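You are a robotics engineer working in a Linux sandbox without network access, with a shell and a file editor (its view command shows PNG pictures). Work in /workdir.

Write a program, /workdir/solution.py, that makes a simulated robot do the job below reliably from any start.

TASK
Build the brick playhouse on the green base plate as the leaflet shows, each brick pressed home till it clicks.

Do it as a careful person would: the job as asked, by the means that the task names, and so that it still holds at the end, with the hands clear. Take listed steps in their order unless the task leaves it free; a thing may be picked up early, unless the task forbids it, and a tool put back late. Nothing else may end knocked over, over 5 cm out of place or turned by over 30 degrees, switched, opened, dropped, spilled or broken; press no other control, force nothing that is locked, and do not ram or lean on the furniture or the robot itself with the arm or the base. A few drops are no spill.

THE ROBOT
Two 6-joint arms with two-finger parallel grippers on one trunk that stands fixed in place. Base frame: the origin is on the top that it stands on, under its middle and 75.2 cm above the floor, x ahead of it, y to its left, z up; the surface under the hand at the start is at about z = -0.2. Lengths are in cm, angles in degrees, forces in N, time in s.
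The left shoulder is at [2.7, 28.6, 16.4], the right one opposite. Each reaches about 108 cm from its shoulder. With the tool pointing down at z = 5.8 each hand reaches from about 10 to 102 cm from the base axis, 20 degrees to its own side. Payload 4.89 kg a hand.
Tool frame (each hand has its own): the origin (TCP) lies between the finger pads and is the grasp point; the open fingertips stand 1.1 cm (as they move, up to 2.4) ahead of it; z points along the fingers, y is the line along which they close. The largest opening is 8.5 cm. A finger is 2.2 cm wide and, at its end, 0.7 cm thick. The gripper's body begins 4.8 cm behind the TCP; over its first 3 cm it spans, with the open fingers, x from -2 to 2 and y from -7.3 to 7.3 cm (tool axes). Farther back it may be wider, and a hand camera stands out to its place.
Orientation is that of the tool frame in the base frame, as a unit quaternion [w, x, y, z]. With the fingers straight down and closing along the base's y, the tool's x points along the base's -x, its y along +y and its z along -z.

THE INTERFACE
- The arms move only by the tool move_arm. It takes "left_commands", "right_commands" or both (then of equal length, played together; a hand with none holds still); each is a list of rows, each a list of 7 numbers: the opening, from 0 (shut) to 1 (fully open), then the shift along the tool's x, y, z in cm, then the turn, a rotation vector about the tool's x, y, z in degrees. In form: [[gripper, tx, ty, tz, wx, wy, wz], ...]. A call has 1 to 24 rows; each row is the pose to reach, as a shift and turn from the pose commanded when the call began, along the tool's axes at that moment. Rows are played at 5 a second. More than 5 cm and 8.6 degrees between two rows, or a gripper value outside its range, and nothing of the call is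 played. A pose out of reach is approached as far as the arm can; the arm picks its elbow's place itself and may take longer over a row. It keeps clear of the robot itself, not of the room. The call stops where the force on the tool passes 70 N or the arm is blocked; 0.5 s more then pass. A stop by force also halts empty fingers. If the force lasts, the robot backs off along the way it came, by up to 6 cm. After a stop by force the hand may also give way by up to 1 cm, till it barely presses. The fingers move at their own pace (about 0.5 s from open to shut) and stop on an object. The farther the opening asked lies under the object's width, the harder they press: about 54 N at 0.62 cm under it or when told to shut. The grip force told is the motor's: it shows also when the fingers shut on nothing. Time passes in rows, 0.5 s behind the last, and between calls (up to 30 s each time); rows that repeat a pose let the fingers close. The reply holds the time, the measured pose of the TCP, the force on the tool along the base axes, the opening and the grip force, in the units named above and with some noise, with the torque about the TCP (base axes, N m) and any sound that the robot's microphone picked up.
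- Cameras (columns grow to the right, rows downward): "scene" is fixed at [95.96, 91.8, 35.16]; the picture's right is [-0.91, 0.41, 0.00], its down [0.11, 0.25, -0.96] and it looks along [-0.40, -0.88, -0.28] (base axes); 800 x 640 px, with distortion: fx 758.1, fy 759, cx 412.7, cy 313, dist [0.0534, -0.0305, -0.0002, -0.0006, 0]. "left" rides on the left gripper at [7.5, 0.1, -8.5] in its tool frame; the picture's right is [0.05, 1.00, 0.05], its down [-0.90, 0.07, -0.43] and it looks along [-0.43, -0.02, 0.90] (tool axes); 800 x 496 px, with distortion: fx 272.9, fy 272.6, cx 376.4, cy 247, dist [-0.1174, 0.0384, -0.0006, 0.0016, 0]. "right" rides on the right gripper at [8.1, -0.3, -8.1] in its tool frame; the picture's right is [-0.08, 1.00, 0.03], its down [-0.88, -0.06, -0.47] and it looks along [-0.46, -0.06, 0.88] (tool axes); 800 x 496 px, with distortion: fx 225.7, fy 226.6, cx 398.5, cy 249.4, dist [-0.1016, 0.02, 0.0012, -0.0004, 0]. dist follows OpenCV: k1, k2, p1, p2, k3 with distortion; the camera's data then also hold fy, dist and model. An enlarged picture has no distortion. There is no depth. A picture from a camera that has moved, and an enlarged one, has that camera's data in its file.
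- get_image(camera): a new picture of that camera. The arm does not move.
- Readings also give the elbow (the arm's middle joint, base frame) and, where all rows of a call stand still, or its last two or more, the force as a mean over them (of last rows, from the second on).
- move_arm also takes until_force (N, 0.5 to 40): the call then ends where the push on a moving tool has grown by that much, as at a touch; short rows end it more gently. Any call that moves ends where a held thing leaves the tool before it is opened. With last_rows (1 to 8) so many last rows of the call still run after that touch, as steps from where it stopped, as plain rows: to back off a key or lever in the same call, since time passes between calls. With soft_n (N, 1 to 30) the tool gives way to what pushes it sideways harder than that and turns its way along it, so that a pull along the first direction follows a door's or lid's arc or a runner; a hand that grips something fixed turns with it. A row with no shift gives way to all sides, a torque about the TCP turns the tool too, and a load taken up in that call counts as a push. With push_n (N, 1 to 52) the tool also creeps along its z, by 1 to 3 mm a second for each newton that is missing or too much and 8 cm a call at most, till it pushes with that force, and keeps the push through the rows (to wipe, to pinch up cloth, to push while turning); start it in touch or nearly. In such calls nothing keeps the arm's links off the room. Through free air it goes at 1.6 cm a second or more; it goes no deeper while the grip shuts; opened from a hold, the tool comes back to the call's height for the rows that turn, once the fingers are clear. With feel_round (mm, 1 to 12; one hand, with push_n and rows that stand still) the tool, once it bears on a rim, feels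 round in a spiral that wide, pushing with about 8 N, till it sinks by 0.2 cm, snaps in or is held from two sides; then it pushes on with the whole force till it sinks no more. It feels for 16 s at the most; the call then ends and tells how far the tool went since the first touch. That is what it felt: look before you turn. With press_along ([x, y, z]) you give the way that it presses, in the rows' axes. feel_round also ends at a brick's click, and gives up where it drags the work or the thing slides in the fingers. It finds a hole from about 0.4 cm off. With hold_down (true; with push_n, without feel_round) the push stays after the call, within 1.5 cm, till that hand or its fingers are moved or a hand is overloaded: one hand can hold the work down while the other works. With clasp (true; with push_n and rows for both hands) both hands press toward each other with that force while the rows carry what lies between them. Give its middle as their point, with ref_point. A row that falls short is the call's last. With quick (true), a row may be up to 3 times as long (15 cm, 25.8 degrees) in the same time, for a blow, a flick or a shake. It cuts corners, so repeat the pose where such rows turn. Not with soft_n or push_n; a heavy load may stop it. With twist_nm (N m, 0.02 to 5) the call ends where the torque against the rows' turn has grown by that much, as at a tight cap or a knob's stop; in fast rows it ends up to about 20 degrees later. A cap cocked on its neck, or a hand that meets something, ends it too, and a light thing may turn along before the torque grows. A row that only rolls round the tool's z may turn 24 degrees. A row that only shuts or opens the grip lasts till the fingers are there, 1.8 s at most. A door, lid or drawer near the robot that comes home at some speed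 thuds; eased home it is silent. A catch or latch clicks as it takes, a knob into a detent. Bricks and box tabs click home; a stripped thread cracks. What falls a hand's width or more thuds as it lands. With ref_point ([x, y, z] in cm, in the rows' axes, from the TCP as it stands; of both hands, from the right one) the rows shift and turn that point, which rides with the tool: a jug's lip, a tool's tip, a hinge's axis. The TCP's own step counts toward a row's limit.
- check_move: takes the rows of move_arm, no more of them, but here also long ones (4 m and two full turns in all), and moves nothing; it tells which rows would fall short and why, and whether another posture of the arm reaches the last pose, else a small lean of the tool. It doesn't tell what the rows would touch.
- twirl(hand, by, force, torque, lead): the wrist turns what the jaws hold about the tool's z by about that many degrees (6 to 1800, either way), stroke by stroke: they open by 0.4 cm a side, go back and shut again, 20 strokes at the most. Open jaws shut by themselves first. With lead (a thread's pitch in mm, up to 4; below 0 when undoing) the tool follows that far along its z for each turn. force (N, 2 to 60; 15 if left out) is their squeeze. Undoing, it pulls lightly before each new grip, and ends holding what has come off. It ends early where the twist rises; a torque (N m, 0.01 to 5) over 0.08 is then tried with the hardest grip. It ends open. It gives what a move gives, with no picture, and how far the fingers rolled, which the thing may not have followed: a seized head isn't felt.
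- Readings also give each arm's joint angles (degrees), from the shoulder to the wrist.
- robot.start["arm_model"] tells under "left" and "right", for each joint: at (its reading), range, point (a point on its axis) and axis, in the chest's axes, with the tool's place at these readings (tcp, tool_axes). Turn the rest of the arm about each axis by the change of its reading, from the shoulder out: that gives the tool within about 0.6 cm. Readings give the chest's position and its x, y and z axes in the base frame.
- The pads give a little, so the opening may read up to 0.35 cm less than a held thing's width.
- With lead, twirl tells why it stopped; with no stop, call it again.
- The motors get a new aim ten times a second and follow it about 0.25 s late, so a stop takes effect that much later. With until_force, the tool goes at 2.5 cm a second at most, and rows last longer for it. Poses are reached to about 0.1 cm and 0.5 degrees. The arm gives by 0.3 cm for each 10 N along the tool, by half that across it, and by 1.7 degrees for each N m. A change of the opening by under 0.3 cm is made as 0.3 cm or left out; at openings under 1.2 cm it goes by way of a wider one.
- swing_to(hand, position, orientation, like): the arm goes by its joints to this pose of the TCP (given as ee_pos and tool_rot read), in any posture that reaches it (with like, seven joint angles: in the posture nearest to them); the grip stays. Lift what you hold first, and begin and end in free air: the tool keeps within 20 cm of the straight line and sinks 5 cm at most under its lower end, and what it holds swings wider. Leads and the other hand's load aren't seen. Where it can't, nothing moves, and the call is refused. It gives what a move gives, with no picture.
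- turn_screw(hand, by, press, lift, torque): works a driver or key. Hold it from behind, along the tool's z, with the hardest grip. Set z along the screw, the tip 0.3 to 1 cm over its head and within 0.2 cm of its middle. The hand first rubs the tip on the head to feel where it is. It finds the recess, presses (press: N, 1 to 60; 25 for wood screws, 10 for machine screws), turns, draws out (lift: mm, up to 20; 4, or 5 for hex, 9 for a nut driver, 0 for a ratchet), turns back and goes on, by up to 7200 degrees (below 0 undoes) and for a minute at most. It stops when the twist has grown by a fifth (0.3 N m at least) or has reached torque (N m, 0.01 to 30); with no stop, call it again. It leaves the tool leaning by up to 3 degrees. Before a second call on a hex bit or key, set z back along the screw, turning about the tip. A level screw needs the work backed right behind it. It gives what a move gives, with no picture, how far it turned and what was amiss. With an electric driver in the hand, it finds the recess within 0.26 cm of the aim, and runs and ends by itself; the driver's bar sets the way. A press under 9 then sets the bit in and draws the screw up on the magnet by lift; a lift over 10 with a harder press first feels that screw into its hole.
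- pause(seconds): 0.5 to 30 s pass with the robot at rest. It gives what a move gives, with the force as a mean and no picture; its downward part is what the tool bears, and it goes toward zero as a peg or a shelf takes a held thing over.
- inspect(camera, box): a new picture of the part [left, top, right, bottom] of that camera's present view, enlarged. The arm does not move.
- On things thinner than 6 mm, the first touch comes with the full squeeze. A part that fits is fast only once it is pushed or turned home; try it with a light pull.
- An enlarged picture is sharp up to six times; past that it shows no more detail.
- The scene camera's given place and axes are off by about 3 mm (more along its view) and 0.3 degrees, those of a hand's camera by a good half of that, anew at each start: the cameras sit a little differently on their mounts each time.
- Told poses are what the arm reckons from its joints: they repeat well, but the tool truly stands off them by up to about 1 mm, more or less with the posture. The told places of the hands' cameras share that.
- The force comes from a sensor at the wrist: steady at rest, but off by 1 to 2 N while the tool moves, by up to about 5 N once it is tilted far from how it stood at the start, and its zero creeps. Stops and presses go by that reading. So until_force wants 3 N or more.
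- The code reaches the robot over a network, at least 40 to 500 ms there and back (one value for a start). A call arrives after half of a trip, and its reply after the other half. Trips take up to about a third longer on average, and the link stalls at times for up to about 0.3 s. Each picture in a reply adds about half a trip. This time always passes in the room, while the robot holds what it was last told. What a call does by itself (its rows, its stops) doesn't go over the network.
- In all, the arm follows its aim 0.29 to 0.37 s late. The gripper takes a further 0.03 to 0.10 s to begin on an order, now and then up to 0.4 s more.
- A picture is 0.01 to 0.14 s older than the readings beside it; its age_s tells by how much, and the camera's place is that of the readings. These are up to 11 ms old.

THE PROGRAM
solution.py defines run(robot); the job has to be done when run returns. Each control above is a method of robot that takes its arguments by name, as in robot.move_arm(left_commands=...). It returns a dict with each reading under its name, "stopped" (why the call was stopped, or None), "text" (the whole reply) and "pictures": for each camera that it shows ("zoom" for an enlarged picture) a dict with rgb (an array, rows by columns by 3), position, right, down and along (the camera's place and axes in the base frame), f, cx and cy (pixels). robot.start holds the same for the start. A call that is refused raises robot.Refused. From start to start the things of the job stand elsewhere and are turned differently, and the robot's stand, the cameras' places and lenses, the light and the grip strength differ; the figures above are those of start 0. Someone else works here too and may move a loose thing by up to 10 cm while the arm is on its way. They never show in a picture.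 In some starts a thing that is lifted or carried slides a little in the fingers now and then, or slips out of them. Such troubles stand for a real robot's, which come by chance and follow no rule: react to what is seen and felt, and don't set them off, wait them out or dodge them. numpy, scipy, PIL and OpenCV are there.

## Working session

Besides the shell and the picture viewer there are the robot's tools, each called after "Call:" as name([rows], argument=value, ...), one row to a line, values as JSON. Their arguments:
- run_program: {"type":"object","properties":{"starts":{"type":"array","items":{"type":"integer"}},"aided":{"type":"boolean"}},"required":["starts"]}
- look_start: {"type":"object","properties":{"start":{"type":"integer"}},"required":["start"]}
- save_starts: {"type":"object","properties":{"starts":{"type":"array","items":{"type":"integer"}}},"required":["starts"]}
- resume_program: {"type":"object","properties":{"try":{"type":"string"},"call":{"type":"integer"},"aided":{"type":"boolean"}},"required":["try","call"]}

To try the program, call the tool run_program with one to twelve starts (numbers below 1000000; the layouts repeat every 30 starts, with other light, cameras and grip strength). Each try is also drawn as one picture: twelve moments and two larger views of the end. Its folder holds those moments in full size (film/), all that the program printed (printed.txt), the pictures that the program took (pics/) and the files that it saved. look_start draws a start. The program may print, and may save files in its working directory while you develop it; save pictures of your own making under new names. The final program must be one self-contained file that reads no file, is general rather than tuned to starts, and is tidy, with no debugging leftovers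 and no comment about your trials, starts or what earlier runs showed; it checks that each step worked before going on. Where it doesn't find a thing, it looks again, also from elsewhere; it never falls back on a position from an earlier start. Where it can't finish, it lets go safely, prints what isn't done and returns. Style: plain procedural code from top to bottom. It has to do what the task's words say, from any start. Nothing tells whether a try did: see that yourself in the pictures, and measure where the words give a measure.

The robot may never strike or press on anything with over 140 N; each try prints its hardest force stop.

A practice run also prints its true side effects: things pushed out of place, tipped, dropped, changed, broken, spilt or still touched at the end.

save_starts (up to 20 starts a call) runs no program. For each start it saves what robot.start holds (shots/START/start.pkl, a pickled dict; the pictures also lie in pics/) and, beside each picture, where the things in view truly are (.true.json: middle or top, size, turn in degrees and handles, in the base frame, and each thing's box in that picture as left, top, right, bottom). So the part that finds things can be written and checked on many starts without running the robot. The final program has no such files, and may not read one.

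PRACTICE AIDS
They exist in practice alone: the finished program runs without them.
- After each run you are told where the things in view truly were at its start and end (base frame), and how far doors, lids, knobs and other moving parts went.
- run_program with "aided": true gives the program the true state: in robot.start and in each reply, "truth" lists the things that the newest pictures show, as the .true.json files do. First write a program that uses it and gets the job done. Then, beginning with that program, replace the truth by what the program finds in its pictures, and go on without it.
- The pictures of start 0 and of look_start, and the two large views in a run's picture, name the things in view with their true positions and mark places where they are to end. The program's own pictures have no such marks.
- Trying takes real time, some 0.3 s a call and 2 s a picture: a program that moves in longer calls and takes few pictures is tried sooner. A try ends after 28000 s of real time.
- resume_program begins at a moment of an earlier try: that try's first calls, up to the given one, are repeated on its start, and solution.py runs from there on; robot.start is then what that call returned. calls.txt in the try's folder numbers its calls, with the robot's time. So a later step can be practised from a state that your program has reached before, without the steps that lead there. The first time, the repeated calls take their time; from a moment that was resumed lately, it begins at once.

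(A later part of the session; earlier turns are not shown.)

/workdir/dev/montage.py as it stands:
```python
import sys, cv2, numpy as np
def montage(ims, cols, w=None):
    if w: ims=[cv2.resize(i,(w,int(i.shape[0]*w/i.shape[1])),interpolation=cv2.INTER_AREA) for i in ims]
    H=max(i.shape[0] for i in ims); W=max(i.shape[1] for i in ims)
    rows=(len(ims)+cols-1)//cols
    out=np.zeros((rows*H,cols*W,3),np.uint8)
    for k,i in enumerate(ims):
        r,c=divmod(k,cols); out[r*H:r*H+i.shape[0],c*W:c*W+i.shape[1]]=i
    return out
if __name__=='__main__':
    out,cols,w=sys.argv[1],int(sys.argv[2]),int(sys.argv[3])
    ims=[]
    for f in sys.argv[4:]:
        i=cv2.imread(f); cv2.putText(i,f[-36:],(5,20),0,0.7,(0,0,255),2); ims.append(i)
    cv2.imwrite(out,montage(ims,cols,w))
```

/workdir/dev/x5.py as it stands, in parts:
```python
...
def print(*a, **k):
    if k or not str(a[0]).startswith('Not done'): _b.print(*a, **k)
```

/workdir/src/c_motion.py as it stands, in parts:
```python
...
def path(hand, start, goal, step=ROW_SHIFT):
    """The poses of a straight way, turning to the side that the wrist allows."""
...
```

View /workdir/runs/033_start60011/film.png

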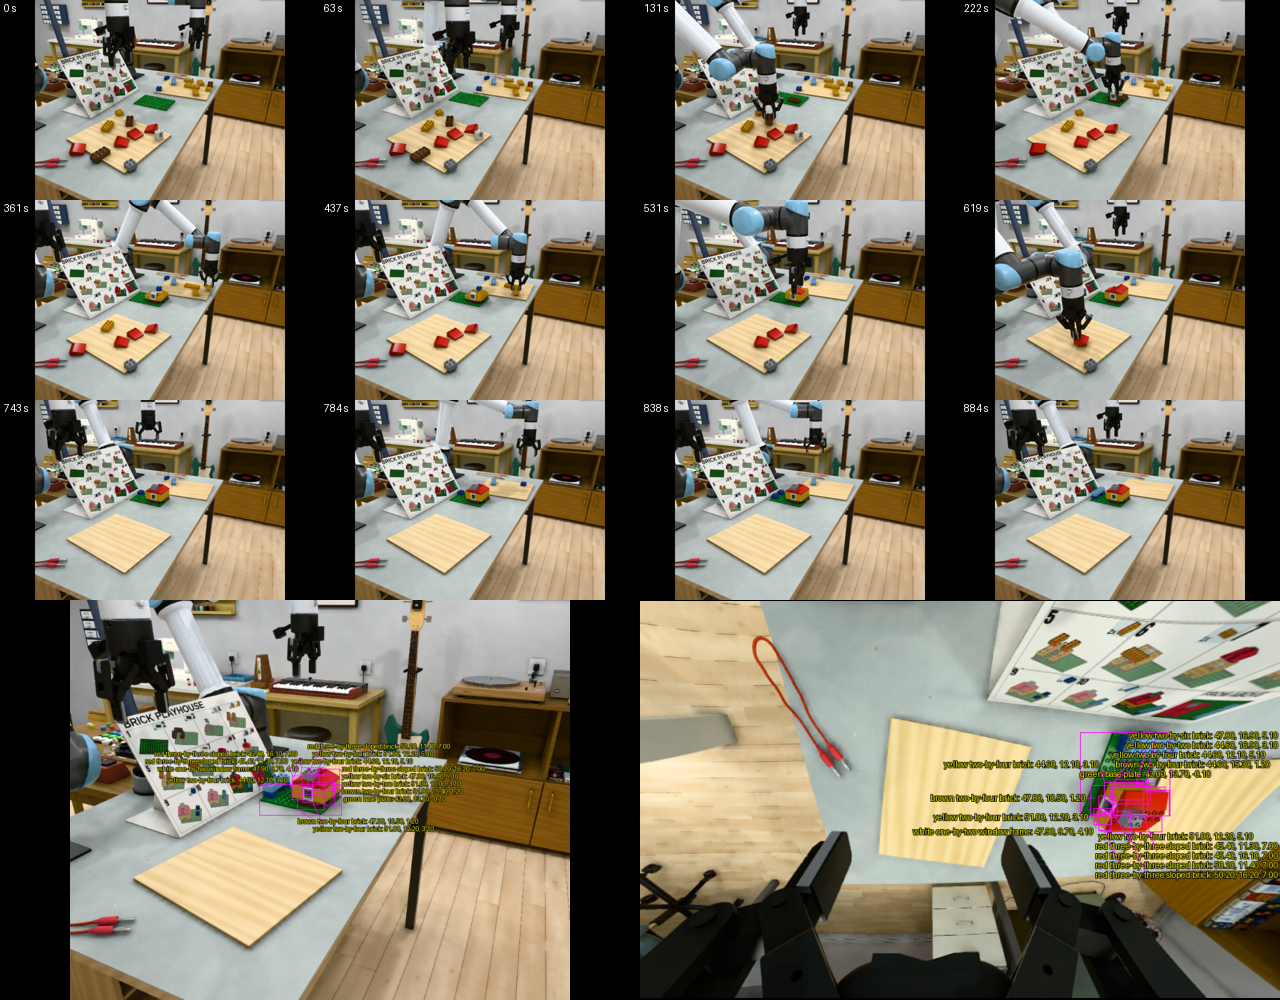

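View /workdir/dev/m1.png

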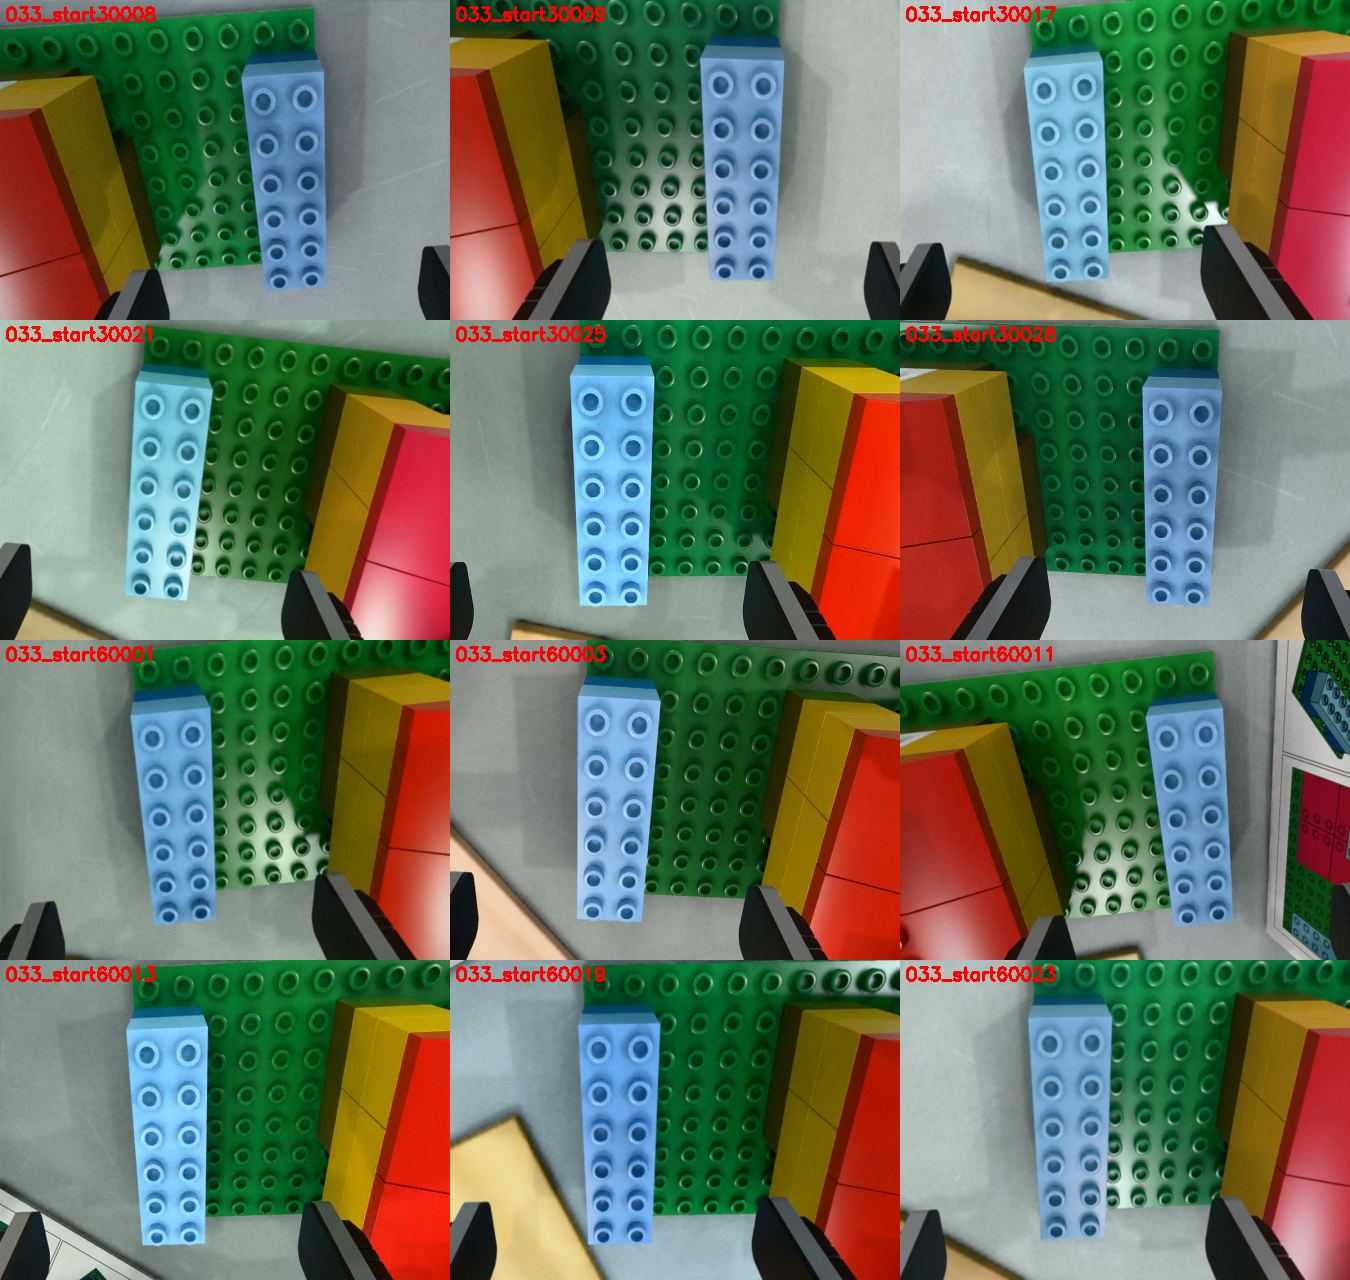

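```bash
cd /workdir && cat src/h_job.py
```

```text
# ---------------------------------------------------------------- the job

def set_up(robot):
    world.update(robot=robot, reading=robot.start, clicks=0, table=0.0, plate=None, loose=[], vivid={},
                 missed=[], stand=shift(30), built=[("base plate", np.eye(4))])
    for hand in HANDS:
        picture = robot.start["pictures"][hand]
        world[hand] = {"aim": measured(hand), "gap": FULL_GAP, "load": None, "camera error": np.eye(4),
                       "lens": make_view(picture, None),
                       "mount": inverse(measured(hand)) @ camera_pose(picture),
                       "foot": np.array(robot.start["arm_model"][hand]["point"][0][:2])}


def prepare():
    """Finds the leaflet's stand and the plate, calibrates both cameras and finds the bricks."""
    if not search_stand():
        raise GiveUp("The leaflet is nowhere to be seen.")
    world["stand's place"] = world["stand"]
    if not search_plate():
        raise GiveUp("The base plate is nowhere to be seen.")
    for hand in sorted(HANDS, key=lambda name: name != hand_for(world["plate"][:3, 3])):
        if not (calibrate(hand) or any(search_plate() and calibrate(hand) for _ in range(3))):
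            raise GiveUp(f"The {hand} camera can't be calibrated on the plate.")
    if world["plate"][0, 0] > 0:
        world["plate"] = world["plate"] @ turn(z=180)
    survey()


def look_closer(pick, target):
    """Looks at a chosen brick from near by. Returns the pick as it then stands, or None."""
    hand, kind, spot = pick["hand"], pick["brick"]["kind"], pick["brick"]["pose"][:3, 3]
    yaw = yaw_of(pick["brick"]["pose"] @ turn(z=pick["spin"]) @ pick["tips"])
    note_bricks(look_down(hand, spot + carry(turn(z=yaw), [2, 0, 0]), 20 + spot[2] / 2, yaw, (10, 11)))
    watch_stand()
    near = [brick for brick in world["loose"]
            if brick["kind"] == kind and length(brick["pose"][:3, 3] - spot) < 3]
    pick = choose_pick([brick for brick in near if not is_half_in(brick, target)], target)
    if pick is None:
        find_again(hand, kind, spot)
    return pick


def add_brick(kind, target):
    """Fetches one brick and presses it home. Returns whether it sits."""
    world["clicks"], world["missed"], surveys = len(world["built"]) - 1, [], [3.0, -3.0]
    make_room()
    for _ in range(24):
        if kind in missing_kinds() and len(surveys) > 1:
            survey(surveys.pop())
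        bricks = [brick for brick in world["loose"] if brick["kind"] == kind]
        bricks = [brick for brick in bricks if over_plate(brick["pose"])] or bricks
        pick = choose_pick(bricks, target)
        if bricks and is_half_in(bricks[0], target):
            forget(bricks[0])
            if press_home(hand_for(bricks[0]["pose"][:3, 3]), kind, target):
                return True
        elif pick:
            pick = look_closer(pick, target)
            if pick and take(pick) and set_brick(pick["hand"], target):
                if press_home(pick["hand"], kind, target):
                    return True
        elif not (keep_stand_back() or any(lay_better(brick, target) for brick in bricks)):
            if not surveys:
                break
            survey(surveys.pop())
    return False


def build():
    for step, kind, column, row, layer, spin in LEAFLET[len(world["built"]) - 1:]:
        target = shift((column - 6) * PITCH, (row - 4) * PITCH, PLATE_HEIGHT + layer * LAYER) @ turn(z=spin)
        if not add_brick(kind, target):
            raise GiveUp(f"No {kind} could be found, fetched and set.")
        if not all_clicked():
            print(f"The {kind} of step {step} looks pressed home, but a click was not heard.")
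        world["built"].append((kind, target))


def tidy_up():
    """Leaves the hands empty and clear of the work, and the leaflet where it stood."""
    for hand in HANDS:
        if world[hand]["load"] is not None:
            lay_down(hand, world[hand]["load"]["origin"])
    if "stand's place" in world:
        slide_stand(world["stand's place"])
        if length((world["stand"] - world["stand's place"])[:3, 3]) > 5:
            print("Not done: putting the leaflet back where it stood.")
    rest()


def run(robot):
    set_up(robot)
    try:
        prepare()
        build()
    except (GiveUp, robot.Refused) as reason:
        print(reason)
    for step, kind, *_ in LEAFLET[len(world["built"]) - 1:]:
        print(f"Not done: the {kind} of step {step}.")
    tidy_up()
```

```bash
cd /workdir && cat > /tmp/ch.py <<'E'
import sys,glob,os,cv2,json,numpy as np; sys.path.insert(0,'dev')
from montage import montage
ims=[]
for d in sorted(glob.glob('runs/033_*'),key=lambda s:int(s.split('start')[1])):
    fs=sorted(glob.glob(d+'/pics/*left.png')+glob.glob(d+'/pics/*right.png'),key=lambda s:int(os.path.basename(s).split('_')[0]))
    zs=sorted(glob.glob(d+'/pics/*zoom.png'),key=lambda s:int(os.path.basename(s).split('_')[0]))
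    ss=sorted(glob.glob(d+'/pics/*scene.png'),key=lambda s:int(os.path.basename(s).split('_')[0]))
    print(d,[os.path.basename(f) for f in fs[-2:]],[os.path.basename(f) for f in ss[-2:]],len(zs))
    f=sorted(glob.glob(d+'/film/11_*'))[0]; im=cv2.imread(f)
    print(im.shape)
E
python3 /tmp/ch.py; ls runs/033_start60011/pics | grep png | tr '\n' ' '; grep -n LEAFLET -A24 src/a_head.py | head -60
```

```text
runs/033_start30008 ['000_right.png', '593_left.png'] ['591_scene.png', '599_scene.png'] 127
(400, 640, 3)
runs/033_start30009 ['000_left.png', '000_right.png'] ['603_scene.png', '612_scene.png'] 127
(400, 640, 3)
runs/033_start30017 ['000_left.png', '000_right.png'] ['600_scene.png', '606_scene.png'] 133
(400, 640, 3)
runs/033_start30021 ['000_left.png', '000_right.png'] ['567_scene.png', '584_scene.png'] 128
(400, 640, 3)
runs/033_start30025 ['000_left.png', '000_right.png'] ['599_scene.png', '617_scene.png'] 128
(400, 640, 3)
runs/033_start30028 ['000_left.png', '000_right.png'] ['604_scene.png', '623_scene.png'] 133
(400, 640, 3)
runs/033_start60001 ['000_left.png', '000_right.png'] ['611_scene.png', '617_scene.png'] 130
(400, 640, 3)
runs/033_start60003 ['000_left.png', '000_right.png'] ['577_scene.png', '595_scene.png'] 134
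(400, 640, 3)
runs/033_start60011 ['000_left.png', '000_right.png'] ['596_scene.png', '619_scene.png'] 134
(400, 640, 3)
runs/033_start60013 ['000_left.png', '000_right.png'] ['568_scene.png', '586_scene.png'] 129
(400, 640, 3)
runs/033_start60019 ['000_left.png', '000_right.png'] ['649_scene.png', '655_scene.png'] 148
(400, 640, 3)
runs/033_start60023 ['000_left.png', '000_right.png'] ['649_scene.png', '667_scene.png'] 140
(400, 640, 3)
000_left.png 000_right.png 000_scene.png 001_scene.png 005_zoom.png 007_zoom.png 010_zoom.png 014_zoom.png 017_zoom.png 025_zoom.png 029_zoom.png 032_zoom.png 040_zoom.png 041_zoom.png 043_zoom.png 044_zoom.png 047_zoom.png 048_zoom.png 050_zoom.png 051_zoom.png 054_zoom.png 055_zoom.png 057_zoom.png 058_zoom.png 061_zoom.png 062_zoom.png 064_zoom.png 065_zoom.png 069_zoom.png 070_scene.png 072_zoom.png 078_scene.png 081_zoom.png 083_zoom.png 094_zoom.png 096_zoom.png 097_scene.png 099_zoom.png 105_scene.png 108_zoom.png 111_zoom.png 122_zoom.png 126_zoom.png 127_scene.png 129_zoom.png 135_scene.png 137_zoom.png 139_zoom.png 150_zoom.png 153_zoom.png 154_scene.png 156_zoom.png 162_scene.png 164_zoom.png 166_zoom.png 175_zoom.png 179_zoom.png 180_scene.png 182_zoom.png 187_scene.png 189_zoom.png 191_zoom.png 201_zoom.png 203_zoom.png 204_scene.png 206_zoom.png 211_scene.png 213_zoom.png 215_zoom.png 225_zoom.png 228_zoom.png 229_scene.png 231_zoom.png 236_scene.png 238_zoom.png 240_zoom.png 242_zoom.png 252_zoom.png 255_zoom.png 256_scene.png 258_zoom.png 263_scene.png 265_zoom.png 267_zoom.png 269_zoom.png 277_zoom.png 281_zoom.png 282_scene.png 284_zoom.png 289_scene.png 292_zoom.png 294_zoom.png 305_zoom.png 308_zoom.png 309_scene.png 311_zoom.png 316_scene.png 318_zoom.png 320_zoom.png 329_zoom.png 331_zoom.png 332_scene.png 334_zoom.png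 339_scene.png 341_zoom.png 343_zoom.png 345_zoom.png 355_zoom.png 359_zoom.png 360_scene.png 362_zoom.png 367_scene.png 370_zoom.png 372_zoom.png 382_zoom.png 384_zoom.png 385_scene.png 387_zoom.png 392_scene.png 394_zoom.png 396_zoom.png 405_zoom.png 407_zoom.png 408_scene.png 410_zoom.png 416_scene.png 418_zoom.png 420_zoom.png 424_zoom.png 436_zoom.png 439_zoom.png 440_scene.png 442_zoom.png 448_scene.png 451_zoom.png 453_zoom.png 457_zoom.png 469_zoom.png 472_zoom.png 473_scene.png 475_zoom.png 480_scene.png 483_zoom.png 485_zoom.png 494_zoom.png 497_zoom.png 498_scene.png 500_zoom.png 505_scene.png 507_zoom.png 509_zoom.png 511_zoom.png 519_zoom.png 530_zoom.png 534_scene.png 537_zoom.png 539_zoom.png 541_zoom.png 546_scene.png 552_zoom.png 554_zoom.png 555_scene.png 557_zoom.png 562_scene.png 565_zoom.png 567_zoom.png 569_zoom.png 575_zoom.png 583_zoom.png 587_zoom.png 588_scene.png 590_zoom.png 596_scene.png 598_zoom.png 600_zoom.png 602_zoom.png 606_zoom.png 617_zoom.png 619_scene.png 38:LEAFLET = [
39-    (2, "brown 2x4", 3, 6, 0, 0),
40-    (2, "brown 2x4", 1, 3, 0, 90),
41-    (2, "brown 2x4", 5, 3, 0, 90),
42-    (3, "window", 3, 6.5, 1, 0),
43-    (4, "yellow 2x4", 1, 5, 1, 90),
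44-    (4, "yellow 2x4", 5, 5, 1, 90),
45-    (4, "yellow 2x2", 1, 2, 1, 0),
46-    (4, "yellow 2x2", 5, 2, 1, 0),
47-    (5, "yellow 2x4", 1, 5, 2, 90),
48-    (5, "yellow 2x4", 5, 5, 2, 90),
49-    (6, "yellow 2x6", 3, 2, 2, 0),
50-    (7, "roof slope", 1.5, 5.5, 3, -90),
51-    (7, "roof slope", 4.5, 5.5, 3, 90),
52-    (8, "roof slope", 1.5, 2.5, 3, -90),
53-    (8, "roof slope", 4.5, 2.5, 3, 90),
54-    (8, "grey 2x2", 3, 6, 4, 0),
55-    (9, "blue 2x2", 11, 2, 0, 0),
56-    (9, "blue 2x2", 11, 6, 0, 0),
57-    (10, "light blue 2x6", 11, 4, 1, 90),
58-]
59-
60-# The leaflet's stand: its width, its length up the face and its lean, and on that face the
61-# front corner of the plate in each drawing, from the middle of the lower edge.
62-STAND_WIDTH, STAND_LENGTH, STAND_LEAN = 43.0, 31.5, 30.0
```

```bash
cd /workdir && cat src/f_set.py
```

```text
# ---------------------------------------------------------------- taking and laying down

def holds(hand):
    return abs(finger_gap(hand) - world[hand]["load"]["width"]) < 0.3


def is_empty(hand):
    return finger_gap(hand) < world[hand]["gap"] + 0.2


def let_go(hand):
    """Opens the fingers a little and draws them straight back."""
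    world[hand]["load"] = None
    set_fingers(hand, finger_gap(hand) + 0.6)
    move(hand, (world[hand]["aim"] @ shift(z=1.5), 0.8), (world[hand]["aim"] @ shift(z=4.5), 3.1))


def over_plate(pose):
    return (abs((inverse(world["plate"]) @ pose)[:2, 3]) < size_of("base plate")[:2] / 2 + 2).all()


def lift(hand):
    """Lifts the held brick a little. Returns whether it came up without the plate."""
    start = world[hand]["aim"]
    move(hand, (shift(z=1.2) @ start, 0.5))
    if not over_plate(start) or start[2, 3] > world["table"] + 14:
        return True
    view = look(hand, carry(world["plate"], corners_of("base plate")))
    if track_plate(hand, view) and world["plate"][2, 3] < world["table"] + 0.35:
        return True
    move(hand, (start, 0.2), until_force=5)
    return False


def reach_round(hand, pose, pick):
    """Lowers the open fingers to a grip. For one by the studs, they feel for the brick's top first."""
    depth = top_of(pick["brick"]["kind"], inverse(pick["tips"]))
    world[hand]["gap"] = pick["gap"]
    if not move(hand, (pose @ shift(z=depth + 0.6), 0.8)):
        return False
    if pick["by studs"]:
        move(hand, (pose @ shift(z=-0.7), 0.1), until_force=4)
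        move(hand, (measured(hand) @ shift(z=0.08), 0.3))
    else:
        move(hand, (pose, 0.15), until_force=4)
    return length((measured(hand) - pose)[:3, 3]) < 0.25 + 0.15 * depth


def take(pick):
    """Grips a loose brick and lifts it. Returns whether the hand holds it."""
    hand, brick, kind = pick["hand"], pick["brick"], pick["brick"]["kind"]
    grip = hand_pose(turn(z=pick["spin"]) @ pick["tips"], pick["width"])
    world[hand]["gap"] = FULL_GAP
    world["missed"].append(brick["pose"] @ grip)
    if not travel(hand, brick["pose"] @ grip @ shift(z=4)):
        return False
    again = refit_brick(brick, look(hand, carry(brick["pose"], corners_of(kind, 1.5))))
    if again["quality"] < 0.45:
        return False
    place = (again if again["quality"] > 0.75 else brick)["pose"]
    if not reach_round(hand, place @ grip, pick):
        move(hand, (world[hand]["aim"] @ shift(z=4), 2))
        return False
    set_fingers(hand, pick["width"] - (0.4 if pick["by studs"] else 0.9))
    world[hand]["load"] = {"kind": kind, "width": pick["width"], "by studs": pick["by studs"],
                           "held": inverse(hand_pose(pick["tips"], pick["width"])),
                           "origin": place @ turn(z=pick["spin"])}
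    if not holds(hand) or not lift(hand):
        let_go(hand)
        return False
    forget(brick)
    watch_stand()
    return True


def lay_down(hand, pose):
    """Lays the held brick down at this pose, or else where it came from, and looks where it lies."""
    load = world[hand]["load"]
    underside = carry(measured(hand) @ load["held"], stud_grid(*KINDS[load["kind"]][1:3], 0))
    touches = any(gaps_to(underside, *thing).min() < 0.1 for thing in standing_things())
    if not is_empty(hand) and (not touches or lift(hand)):
        for goal in (pose @ inverse(load["held"]), load["origin"] @ inverse(load["held"])):
            if not is_empty(hand) and travel(hand, shift(z=3) @ goal):
                move(hand, (shift(z=-1.3) @ goal, 0.15), until_force=4)
                break
    spot = measured(hand)[:3, 3]
    let_go(hand)
    find_again(hand, load["kind"], spot)


def find_again(hand, kind, spot):
    """Looks round a spot, from several sides, while a brick of this kind is missing."""
    for step in [(2, 0, 0), (10, 0, 0), (2, 12 * HANDS[hand], 0), (-6, 0, 0)]:
        if kind in missing_kinds() and reachable(hand, shift(*(spot + step)[:2], HIGH)):
            view = look_down(hand, spot + step, 26)
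            note_bricks(view)
            if kind in missing_kinds():
                track_down(view, kind)


# ---------------------------------------------------------------- setting a brick

def bare_edges(hand, kind, pose, view):
    """The samples of a brick that neither the house hides nor the soft pads bulge over."""
    edges = edges_of(kind)
    points = carry(pose, edges[:, 0])
    x, y, z = carry(inverse(measured(hand)), points).T
    hidden = (abs(x) < 1.3) & (abs(abs(y) - finger_gap(hand) / 2) < 0.1) & (z > -tip_length(0))
    for other, place in world["built"][1:]:
        hidden |= hidden_by(points, view["pose"][:3, 3], other, world["plate"] @ place)
    return edges[~hidden]


def find_under_hand(hand, kind, guess, view, least=0.5):
    """The pose of the brick in or under the fingers, also after a slide, or None."""
    tips = fingertips(hand)
    searches = ((np.linspace(-0.3, 0.3, 5), [-0.15, 0, 0.15], [-0.2, 0, 0.2], [0]),
                (np.linspace(-1.5, 1.5, 21), [0], np.linspace(-1, 0.6, 9), np.linspace(-30, 30, 11)))
    for slides in searches:
        guesses = [tips @ shift(x, y, z) @ turn(y=pitch) @ inverse(tips) @ guess
                   for x, y, z, pitch in itertools.product(*slides)]
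        pose = fit_brick(kind, view, guesses, 3, bare_edges(hand, kind, guess, view))["pose"]
        brick = fit_brick(kind, view, [pose], 1, bare_edges(hand, kind, pose, view))
        if brick["quality"] > 0.7:
            break
    return brick["pose"] if brick["quality"] > least else None


def look_at_work(hand, kind, pose, target):
    """One picture of both a brick and the plate round its place."""
    studs = studs_of("base plate")
    near = studs[length(studs[:, :2] - target[:2, 3]) < 8 + target[2, 3]]
    return look(hand, np.r_[carry(pose, corners_of(kind, 1.5)), carry(world["plate"], near)])


def check_load(hand, target):
    """Measures the held brick and the plate anew. Returns whether the brick can still be set."""
    if not holds(hand):
        return False
    load = world[hand]["load"]
    view = look_at_work(hand, load["kind"], measured(hand) @ load["held"], target)
    pose = find_under_hand(hand, load["kind"], measured(hand) @ load["held"], view)
    if pose is None:
        return False
    load["held"] = inverse(measured(hand)) @ pose
    if not track_plate(hand, view) and not search_plate():
        return False
    grip = shift(z=0.35 * load["by studs"]) @ target @ inverse(load["held"])
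    room = room_for(grip @ shift(z=-tip_length(load["width"])), load["width"], world["built"])
    return holds(hand) and room > -0.1 and tilt_of(grip) < 15 and reachable(hand, world["plate"] @ grip, 0)


def way_in(kind, target):
    """The shift that keeps a sinking brick off its neighbours, and the height that clears them."""
    x, y, _ = size_of(kind) / 2
    body = carry(target, mesh(np.linspace(-x, x, 13), np.linspace(-y, y, 9), [1.0]))
    near = [thing for thing in world["built"] if gaps_to(body, *thing).min() < 0.3]
    steps = sorted(mesh([-0.25, 0, 0.25], [-0.25, 0, 0.25], [0]), key=length)
    aside = max(steps, key=lambda step: all(gaps_to(body + step, *thing).min() > 0.2 for thing in near))
    return aside, max([top_of(*thing) - target[2, 3] for thing in near] + [1.0]) + 1.0


def seat_error(kind, target, pose):
    """How far a brick's underside is beside its place, and how high its corners are over it."""
    misses = carry(inverse(world["plate"]) @ pose - target, corners_of(kind)[::2])
    return length(misses[:, :2].mean(0)), misses[:, 2]


def settle(hand, height):
    """Corrects the held brick's pose along the camera's line of sight to a known height over the plate."""
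    load = world[hand]["load"]
    pose = measured(hand) @ load["held"]
    sight = carry(pose, [0, 0, LAYER]) - (measured(hand) @ world[hand]["mount"])[:3, 3]
    rise = height - (inverse(world["plate"]) @ pose)[2, 3]
    load["held"] = inverse(measured(hand)) @ shift(*sight * rise / sight[2]) @ pose


def lower_onto_studs(hand, target):
    """Brings the held brick down squarely onto its studs. Returns whether it rests there."""
    load, hindered = world[hand]["load"], 0
    kind = load["kind"]
    aside, clear = way_in(kind, target)
    over_all = max(top_of(*thing) for thing in world["built"]) + 1 - target[2, 3]

    def over(height, step=(0, 0)):
        return world["plate"] @ shift(*step[:2], height) @ target @ inverse(load["held"])

    def error():
        beside, heights = seat_error(kind, target, measured(hand) @ load["held"])
        return beside, heights.mean()

    for attempt in range(10):
        beside, height = error()
        if beside > 1.5:
            free = travel(hand, over(max(over_all, clear), aside))
        elif height > clear + 1:
            free = move(hand, (over(height, aside), 1), (over(clear, aside), 0.5), until_force=5)
        else:
            legs = [(over(1.0), 0.3)]
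            if height > 1.1 or beside > 0.5:
                legs = [(raised(world[hand]["aim"], over(clear)[2, 3] - 0.3), 0.5),
                        (over(clear - 0.3, aside), 0.4), (over(1.1, aside), 0.4)]
            free = move(hand, *legs, (over(0.8), 0.15), (over(0.15), 0.12), until_force=5)
        if not check_load(hand, target):
            return False
        if abs(error()[1] - ON_STUDS) < 0.25:
            settle(hand, target[2, 3] + ON_STUDS)
            if error()[0] < 0.045 + 0.007 * attempt:
                return True
        elif error()[1] < ON_STUDS and error()[0] < 0.15:
            return True
        else:
            hindered += not free
            if hindered == 3:
                return False
    return False


def studs_under(kind, target):
    """Where the studs stand that a brick takes in at its place, in its own frame."""
    studs = np.concatenate([carry(inverse(target) @ pose, studs_of(other)) for other, pose in world["built"]])
    studs -= [0, 0, STUD_HEIGHT]
    return studs[(abs(studs) < [*size_of(kind)[:2] / 2, 0.1]).all(1)]


def press(hand, most, wary=False):
    """Presses straight down, harder step by step, till a click is heard; then eases off.

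    A wary press ends early on a brick that doesn't give at all. Returns whether it gave.
    """
    start, clicks, zero = world[hand]["aim"], world["clicks"], force_on(hand)
    first, offset = fingertips(hand)[:3, 3], np.zeros(3)
    inward = unit(world[hand]["foot"] - first[:2])
    for _ in range(14):
        push, drift = force_on(hand) - zero, fingertips(hand)[:3, 3] - first
        gave = drift[2] < -0.025
        enough = 0.45 * most if world["clicks"] > clicks else most if gave or not wary else 17
        if push[2] > enough or drift[2] < -0.55 or length(drift[:2]) > 0.3:
            break
        offset += [*(0.012 * push[:2] - 0.7 * drift[:2] + 0.04 * inward), -0.3]
        if not move(hand, (shift(*offset) @ start, 0.16)):
            break
    move(hand, (measured(hand), 0.5))
    return gave


def press_from_above(hand, kind, target, pose):
    """Presses on a brick with the shut fingertips, over those of its studs that have farthest to go."""
    studs, place = studs_under(kind, target), world["plate"] @ target
    heights = carry(inverse(place) @ pose, studs)[:, 2]
    x, y, _ = np.average(studs, 0, heights - min(heights.min(), 0) + 0.03)
    quarters = round(yaw_of(inverse(place) @ world[hand]["aim"]) / 90)
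    tips = shift(x, y, size_of(kind)[2] + STUD_HEIGHT)
    if kind == "roof slope":
        tips = shift(x, y - (1.1 if quarters % 2 else 0.7), slope_height(y))
    tips = tips @ turn(z=90 * quarters)
    if room_for(shift(z=0.2) @ target @ tips, 0, world["built"]) < 0:
        return
    goal = hand_pose(place @ tips, 0)
    world[hand]["gap"] = 0.0
    travel(hand, shift(z=2.5) @ goal)
    move(hand, (shift(z=0.9) @ goal, 0.5), (shift(z=-0.4) @ goal, 0.12), until_force=5)
    if measured(hand)[2, 3] < goal[2, 3] + 0.8:
        press(hand, min(8 * len(studs) + 6, 52))
    move(hand, (shift(z=4.5) @ world[hand]["aim"], 1.6))


def inspect_brick(hand, kind, target):
    """Looks at a brick that has been set, if need be anew from higher up. Returns its pose or None."""
    set_fingers(hand, FULL_GAP)
    for attempt in range(3):
        spot, aim = carry(world["plate"] @ target, [0, 0, 11 + attempt]), world[hand]["aim"]
        if attempt or length(aim[:3, 3] - spot) > 7:
            travel(hand, shift(*spot) @ turn(z=yaw_of(aim) / 2))
        view = look_at_work(hand, kind, world["plate"] @ target, target)
        if track_plate(hand, view, [(kind, world["plate"] @ target)]):
            seat = world["plate"] @ target
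            pose, on_rims, on_lines = fit(bare_edges(hand, kind, seat, view), view, seat, (0.07, 0.05, 0.05))
            if min(share(on_rims), share(on_lines)) < 0.9:
                pose = find_under_hand(hand, kind, seat, view, 0.7)
            if pose is not None:
                return pose
        elif not search_plate():
            break
    return None


def set_brick(hand, target):
    """Sets the held brick on its studs, and presses it in if the grip allows. Returns whether it got there."""
    load = world[hand]["load"]
    most = min(6.5 * len(studs_under(load["kind"], target)) + 5, 42)
    for attempt in range(4):
        if not holds(hand) or not lower_onto_studs(hand, target):
            if is_empty(hand) and seat_error(load["kind"], target, measured(hand) @ load["held"])[0] < 1:
                break
            lay_down(hand, load["origin"])
            return False
        if load["by studs"] or all_clicked() or press(hand, most, wary=attempt < 3):
            break
        settle(hand, target[2, 3] + STUD_HEIGHT + 0.03)
    let_go(hand)
    return True


def all_clicked():
    """Whether the bricks built so far and the one at hand have all been heard to click."""
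    return world["clicks"] >= len(world["built"])


def is_half_in(brick, target):
    """Whether a brick that was taken for loose is at its place and has begun to take in the studs."""
    beside, heights = seat_error(brick["kind"], target, brick["pose"])
    return beside < 0.3 and -0.3 < heights.min() < 0.2 and heights.max() < 0.7


def press_home(hand, kind, target):
    """Presses a brick that has been set till it is seen and heard to be home.

    Returns False if the brick turns out to lie loose.
    """
    for attempt in range(6):
        pose = inspect_brick(hand, kind, target)
        if pose is None or seat_error(kind, target, pose)[1].mean() < -0.4:
            find_again(hand, kind, carry(world["plate"], target[:3, 3]))
            return False
        beside, heights = seat_error(kind, target, pose)
        if heights.min() > 0.2 and (beside > 0.15 or attempt > 1) or beside > 0.4:
            vivid = world["vivid"].get(kind, 0)
            world["loose"].append({"kind": kind, "pose": pose, "quality": 0.8, "vivid": vivid})
            return False
        signs = [beside < 0.25 and heights.max() < 0.15, all_clicked()]
        if all(signs) or any(signs) and attempt > 3:
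            return True
        press_from_above(hand, kind, target, pose)
        for other, place in world["built"][:0:-1]:
            if attempt == 2 and not all_clicked():
                world["built"].append((kind, target))
                press_from_above(hand, other, place, world["plate"] @ place)
                world["built"].pop()
    raise GiveUp(f"The {kind} is stuck askew on its studs.")
```

```bash
cd /workdir && cat > /tmp/ch.py <<'E'
import sys,glob,os,cv2,json,numpy as np; sys.path.insert(0,'dev')
from montage import montage
d='runs/033_start60011'
zs=sorted(glob.glob(d+'/pics/*zoom.png'),key=lambda s:int(os.path.basename(s).split('_')[0]))
ims=[]
for p in zs:
    n=int(os.path.basename(p).split('_')[0])
    if n<483: continue
    i=cv2.resize(cv2.imread(p),(270,200),interpolation=cv2.INTER_AREA); cv2.putText(i,str(n),(5,20),0,0.6,(0,0,255),2); ims.append(i)
cv2.imwrite('dev/m2.png',montage(ims,5))
E
python3 /tmp/ch.py; sed -n 465,581p runs/033_start60011/calls.txt | awk '{printf "%s:%s:%s ", $1,$2,substr($4,1,4)}'
```

```text
465:694.5:move 466:698.0:move 467:699.8:move 468:701.1:move 469:701.2:get_ 470:706.0:move 471:706.1:insp 472:710.9:move 473:711.0:insp 474:714.4:move 475:714.5:insp 476:715.7:move 477:716.8:move 478:717.8:move 479:718.9:move 480:720.2:move 481:721.4:move 482:722.9:move 483:723.0:insp 484:724.6:move 485:728.2:move 486:729.3:move 487:730.3:move 488:731.4:move 489:732.5:move 490:733.5:move 491:734.8:move 492:736.1:move 493:737.8:move 494:737.8:insp 495:742.9:move 496:744.8:move 497:744.9:get_ 498:747.9:move 499:749.5:move 500:749.6:insp 501:752.7:move 502:752.7:insp 503:756.5:move 504:756.5:insp 505:758.5:move 506:763.0:move 507:764.9:move 508:766.1:move 509:766.2:get_ 510:770.4:move 511:774.3:move 512:775.6:move 513:776.9:move 514:780.0:move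 515:780.0:insp 516:783.5:move 517:783.6:insp 518:784.0:get_ 519:786.1:move 520:786.1:insp 521:787.5:move 522:791.0:move 523:792.8:move 524:794.1:move 525:794.2:get_ 526:799.8:move 527:804.1:move 528:804.2:insp 529:808.8:move 530:808.9:insp 531:812.2:move 532:812.3:insp 533:813.5:move 534:814.5:move 535:815.6:move 536:816.7:move 537:819.6:move 538:819.7:insp 539:820.9:move 540:822.0:move 541:823.1:move 542:824.1:move 543:825.4:move 544:826.7:move 545:828.1:move 546:828.2:insp 547:833.4:move 548:837.7:move 549:837.7:insp 550:838.2:get_ 551:840.5:move 552:840.5:insp 553:842.1:move 554:845.6:move 555:846.5:move 556:847.5:move 557:848.8:move 558:848.8:get_ 559:853.4:move 560:853.5:insp 561:857.5:move 562:857.6:insp 563:860.9:move 564:861.0:insp 565:862.4:move 566:863.7:move 567:865.4:move 568:865.4:insp 569:867.1:move 570:870.2:move 571:871.3:move 572:872.4:move 573:873.5:move 574:874.5:move 575:875.6:move 576:876.9:move 577:878.1:move 578:879.6:move 579:879.7:insp 580:883.6:move 581:883.7:get_ 
```

View /workdir/dev/m2.png

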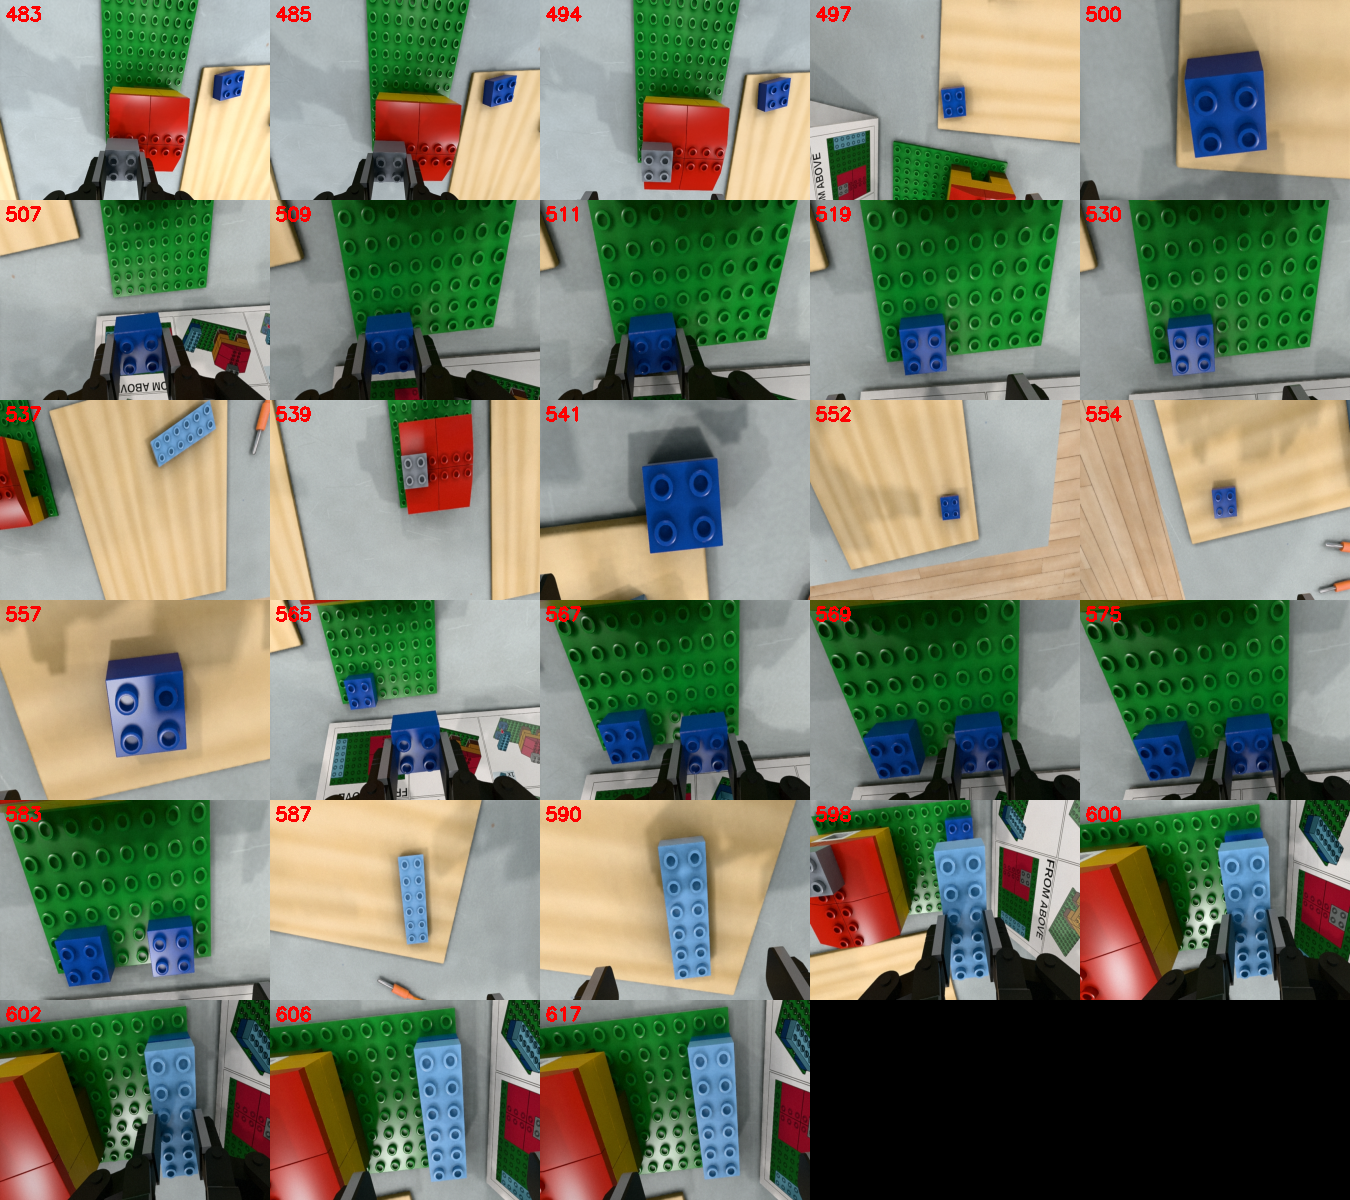

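```bash
cd /workdir && cat > /tmp/ch.py <<'E'
import sys,glob,os,cv2,json,numpy as np; sys.path.insert(0,'dev')
from montage import montage
d='runs/033_start60011'
zs=sorted(glob.glob(d+'/pics/*zoom.png'),key=lambda s:int(os.path.basename(s).split('_')[0]))
ims=[]
for p in zs:
    n=int(os.path.basename(p).split('_')[0])
    if n>=483: continue
    i=cv2.resize(cv2.imread(p),(150,110),interpolation=cv2.INTER_AREA); cv2.putText(i,str(n),(3,14),0,0.45,(0,0,255),2); ims.append(i)
cv2.imwrite('dev/m2.png',montage(ims,10))
E
python3 /tmp/ch.py; cat src/c_motion.py | sed -n 1,140p
```

```text
# ---------------------------------------------------------------- the arms
# A hand's frame is its tool frame turned upright: z points from the fingertips to the wrist and
# the camera rides on the side of -x.

HANDS = {"left": 1, "right": -1}
UPRIGHT = np.diag([-1.0, 1.0, -1.0, 1.0])
FULL_GAP, HAND_LENGTH, ARM_RADIUS = 8.52, 24.2, 7.0
SHOULDER_HEIGHT, UPPER_ARM, FOREARM, ARM_OFFSET, WRIST_LENGTH = 16.4, 42.5, 39.2, 13.3, 10.0
ROW_SHIFT, ROW_TURN, HIGH = 4.8, 8.0, 29.0

# What is known of the robot and the room; run() fills it.
world = {}


def tip_length(gap):
    """How far the fingertips stand ahead of the tool's origin at this opening."""
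    return np.interp(gap, [0, 1.6, 3.2, 4.8, 6.4, 7.4, 8.5], [2.42, 2.45, 2.36, 2.17, 1.83, 1.52, 1.1])


def measured(hand):
    w, x, y, z = world["reading"][hand + "_tool_rot"]
    pose = shift(*world["reading"][hand + "_ee_pos"])
    pose[:3, :3] = Rotation.from_quat([x, y, z, w]).as_matrix()
    return pose @ UPRIGHT


def finger_gap(hand):
    return world["reading"][hand + "_finger_gap"]


def fingertips(hand):
    return measured(hand) @ shift(z=-tip_length(finger_gap(hand)))


def force_on(hand):
    return np.array(world["reading"][hand + "_force"])


def arm_heading(hand, pose):
    x, y = carry(pose, [0, 0, HAND_LENGTH])[:2] - world[hand]["foot"]
    aside = np.arcsin(ARM_OFFSET / max(np.hypot(x, y), ARM_OFFSET))
    return np.degrees(np.arctan2(y, x) + HANDS[hand] * aside)


def wrist_angle(hand, pose):
    return wrap(yaw_of(pose) - arm_heading(hand, pose))


def wrist_points(hand, pose):
    """Points along the middle of the arm, from the gripper's body to the end of the forearm."""
    across = carry(turn(z=arm_heading(hand, pose)), [0, 1, 0])
    body, wrist = carry(pose, [[0, 0, 10], [0, 0, HAND_LENGTH]])
    behind = wrist + WRIST_LENGTH * unit(np.cross(pose[:3, 2], across))
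    joints = [body, wrist, behind, behind + ARM_OFFSET * HANDS[hand] * across]
    return np.concatenate([np.linspace(a, b, 4) for a, b in zip(joints, joints[1:])])


def gap_to_stand(points):
    local = carry(inverse(world["stand"] @ turn(y=-STAND_LEAN)), points)
    return length(local - np.clip(local, [-1, -STAND_WIDTH / 2, 0], [0, STAND_WIDTH / 2, STAND_LENGTH])).min()


def clear_of_stand(hand, pose, round_tips, round_wrist=6.5):
    """Whether the fingers, the gripper, its camera and the wrist keep off the leaflet's stand."""
    bulk = np.r_[carry(pose, [[0, -3, 6], [0, 3, 6], [-7.5, 0, 9]]), wrist_points(hand, pose)]
    return gap_to_stand(bulk) > round_wrist and gap_to_stand(carry(pose, [0, 0, -2])) > round_tips


def upper_arm(hand, pose):
    """Points along the middle of the upper arm with the hand at this pose."""
    shoulder = shift(*world[hand]["foot"], SHOULDER_HEIGHT) @ turn(z=arm_heading(hand, pose))
    x, _, z = carry(inverse(shoulder), wrist_points(hand, pose)[-1])
    bend = (UPPER_ARM ** 2 + x * x + z * z - FOREARM ** 2) / (2 * UPPER_ARM * np.hypot(x, z))
    rise = np.degrees(np.arctan2(z, x) + np.arccos(min(bend, 1)))
    return carry(shoulder @ turn(y=-rise), mesh(np.linspace(0, 25, 11), [-ARM_OFFSET * HANDS[hand]], [0]))


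def crowding(hand, pose):
    """How far the upper arm would brush the leaflet's stand aside with the hand at this pose."""
    return max(ARM_RADIUS - gap_to_stand(upper_arm(hand, pose)), 0)


def reachable(hand, pose, spare=1.0):
    """Whether a hand can get to a pose, with something to spare for corrections."""
    points = wrist_points(hand, pose)
    stretch = points[-1] - [*world[hand]["foot"], SHOULDER_HEIGHT]
    return (abs(wrist_angle(hand, pose)) < 173 - 6 * spare - tilt_of(pose) / 3
            and length(stretch[:2]) > 12 + spare and length(stretch) < UPPER_ARM + FOREARM - 1 - spare
            and points[3:, 2].min() > world["table"] + 11 and clear_of_stand(hand, pose, 1, 5.7 + spare))


def path(hand, start, goal, step=ROW_SHIFT):
    """The poses of a straight way, turning to the side that the wrist allows."""
    ends = []
    for pose in (start, goal):
        yaw = arm_heading(hand, pose) + wrist_angle(hand, pose)
        ends.append(np.r_[pose[:3, 3], turn_of(pose @ turn(z=-yaw)), yaw])
    change = ends[1] - ends[0]
    count = int(max(length(change[:3]) / step, length(change[3:]) / ROW_TURN)) + 1
    return [shift(*values[:3]) @ turn(*values[3:6]) @ turn(z=values[6])
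            for values in np.linspace(*ends, count + 1)[1:]]


def listen(reply):
    """Counts the bricks that have clicked home and not popped up again, off one brick or several."""
    for line in reply["text"].splitlines():
        if line.startswith("heard"):
            world["clicks"] += line.count("click") - ("pop" in line)


def commands_for(paths):
    """The rows that take the hands along their poses."""
    commands = {}
    for hand, poses in paths.items():
        steps = [UPRIGHT @ inverse(world[hand]["aim"]) @ pose @ UPRIGHT for pose in poses]
        opening = min(world[hand]["gap"] / FULL_GAP, 1.0)
        commands[hand + "_commands"] = [np.r_[opening, step[:3, 3], turn_of(step)].tolist() for step in steps]
    return commands


def play(paths, **options):
    """Takes the hands along their poses. Returns whether they got to the end unstopped."""
    count = max(map(len, paths.values()))
    for first in range(0, count, 21):
        parts = {hand: (poses + poses[-1:] * count)[first:min(first + 21, count)]
                 for hand, poses in paths.items()}
        reply = world["reading"] = world["robot"].move_arm(**commands_for(parts), **options)
        listen(reply)
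        for hand, poses in parts.items():
            follow_aim(hand, poses, reply["stopped"])
        short = max(length((world[hand]["aim"] - poses[-1])[:3, 3]) for hand, poses in parts.items())
        if reply["stopped"] or short > 1.5:
            return False
    return True


def follow_aim(hand, poses, stopped):
    """Keeps track of the commanded pose, round which the measured one scatters a little."""
    now, aim = measured(hand), poses[-1]
```

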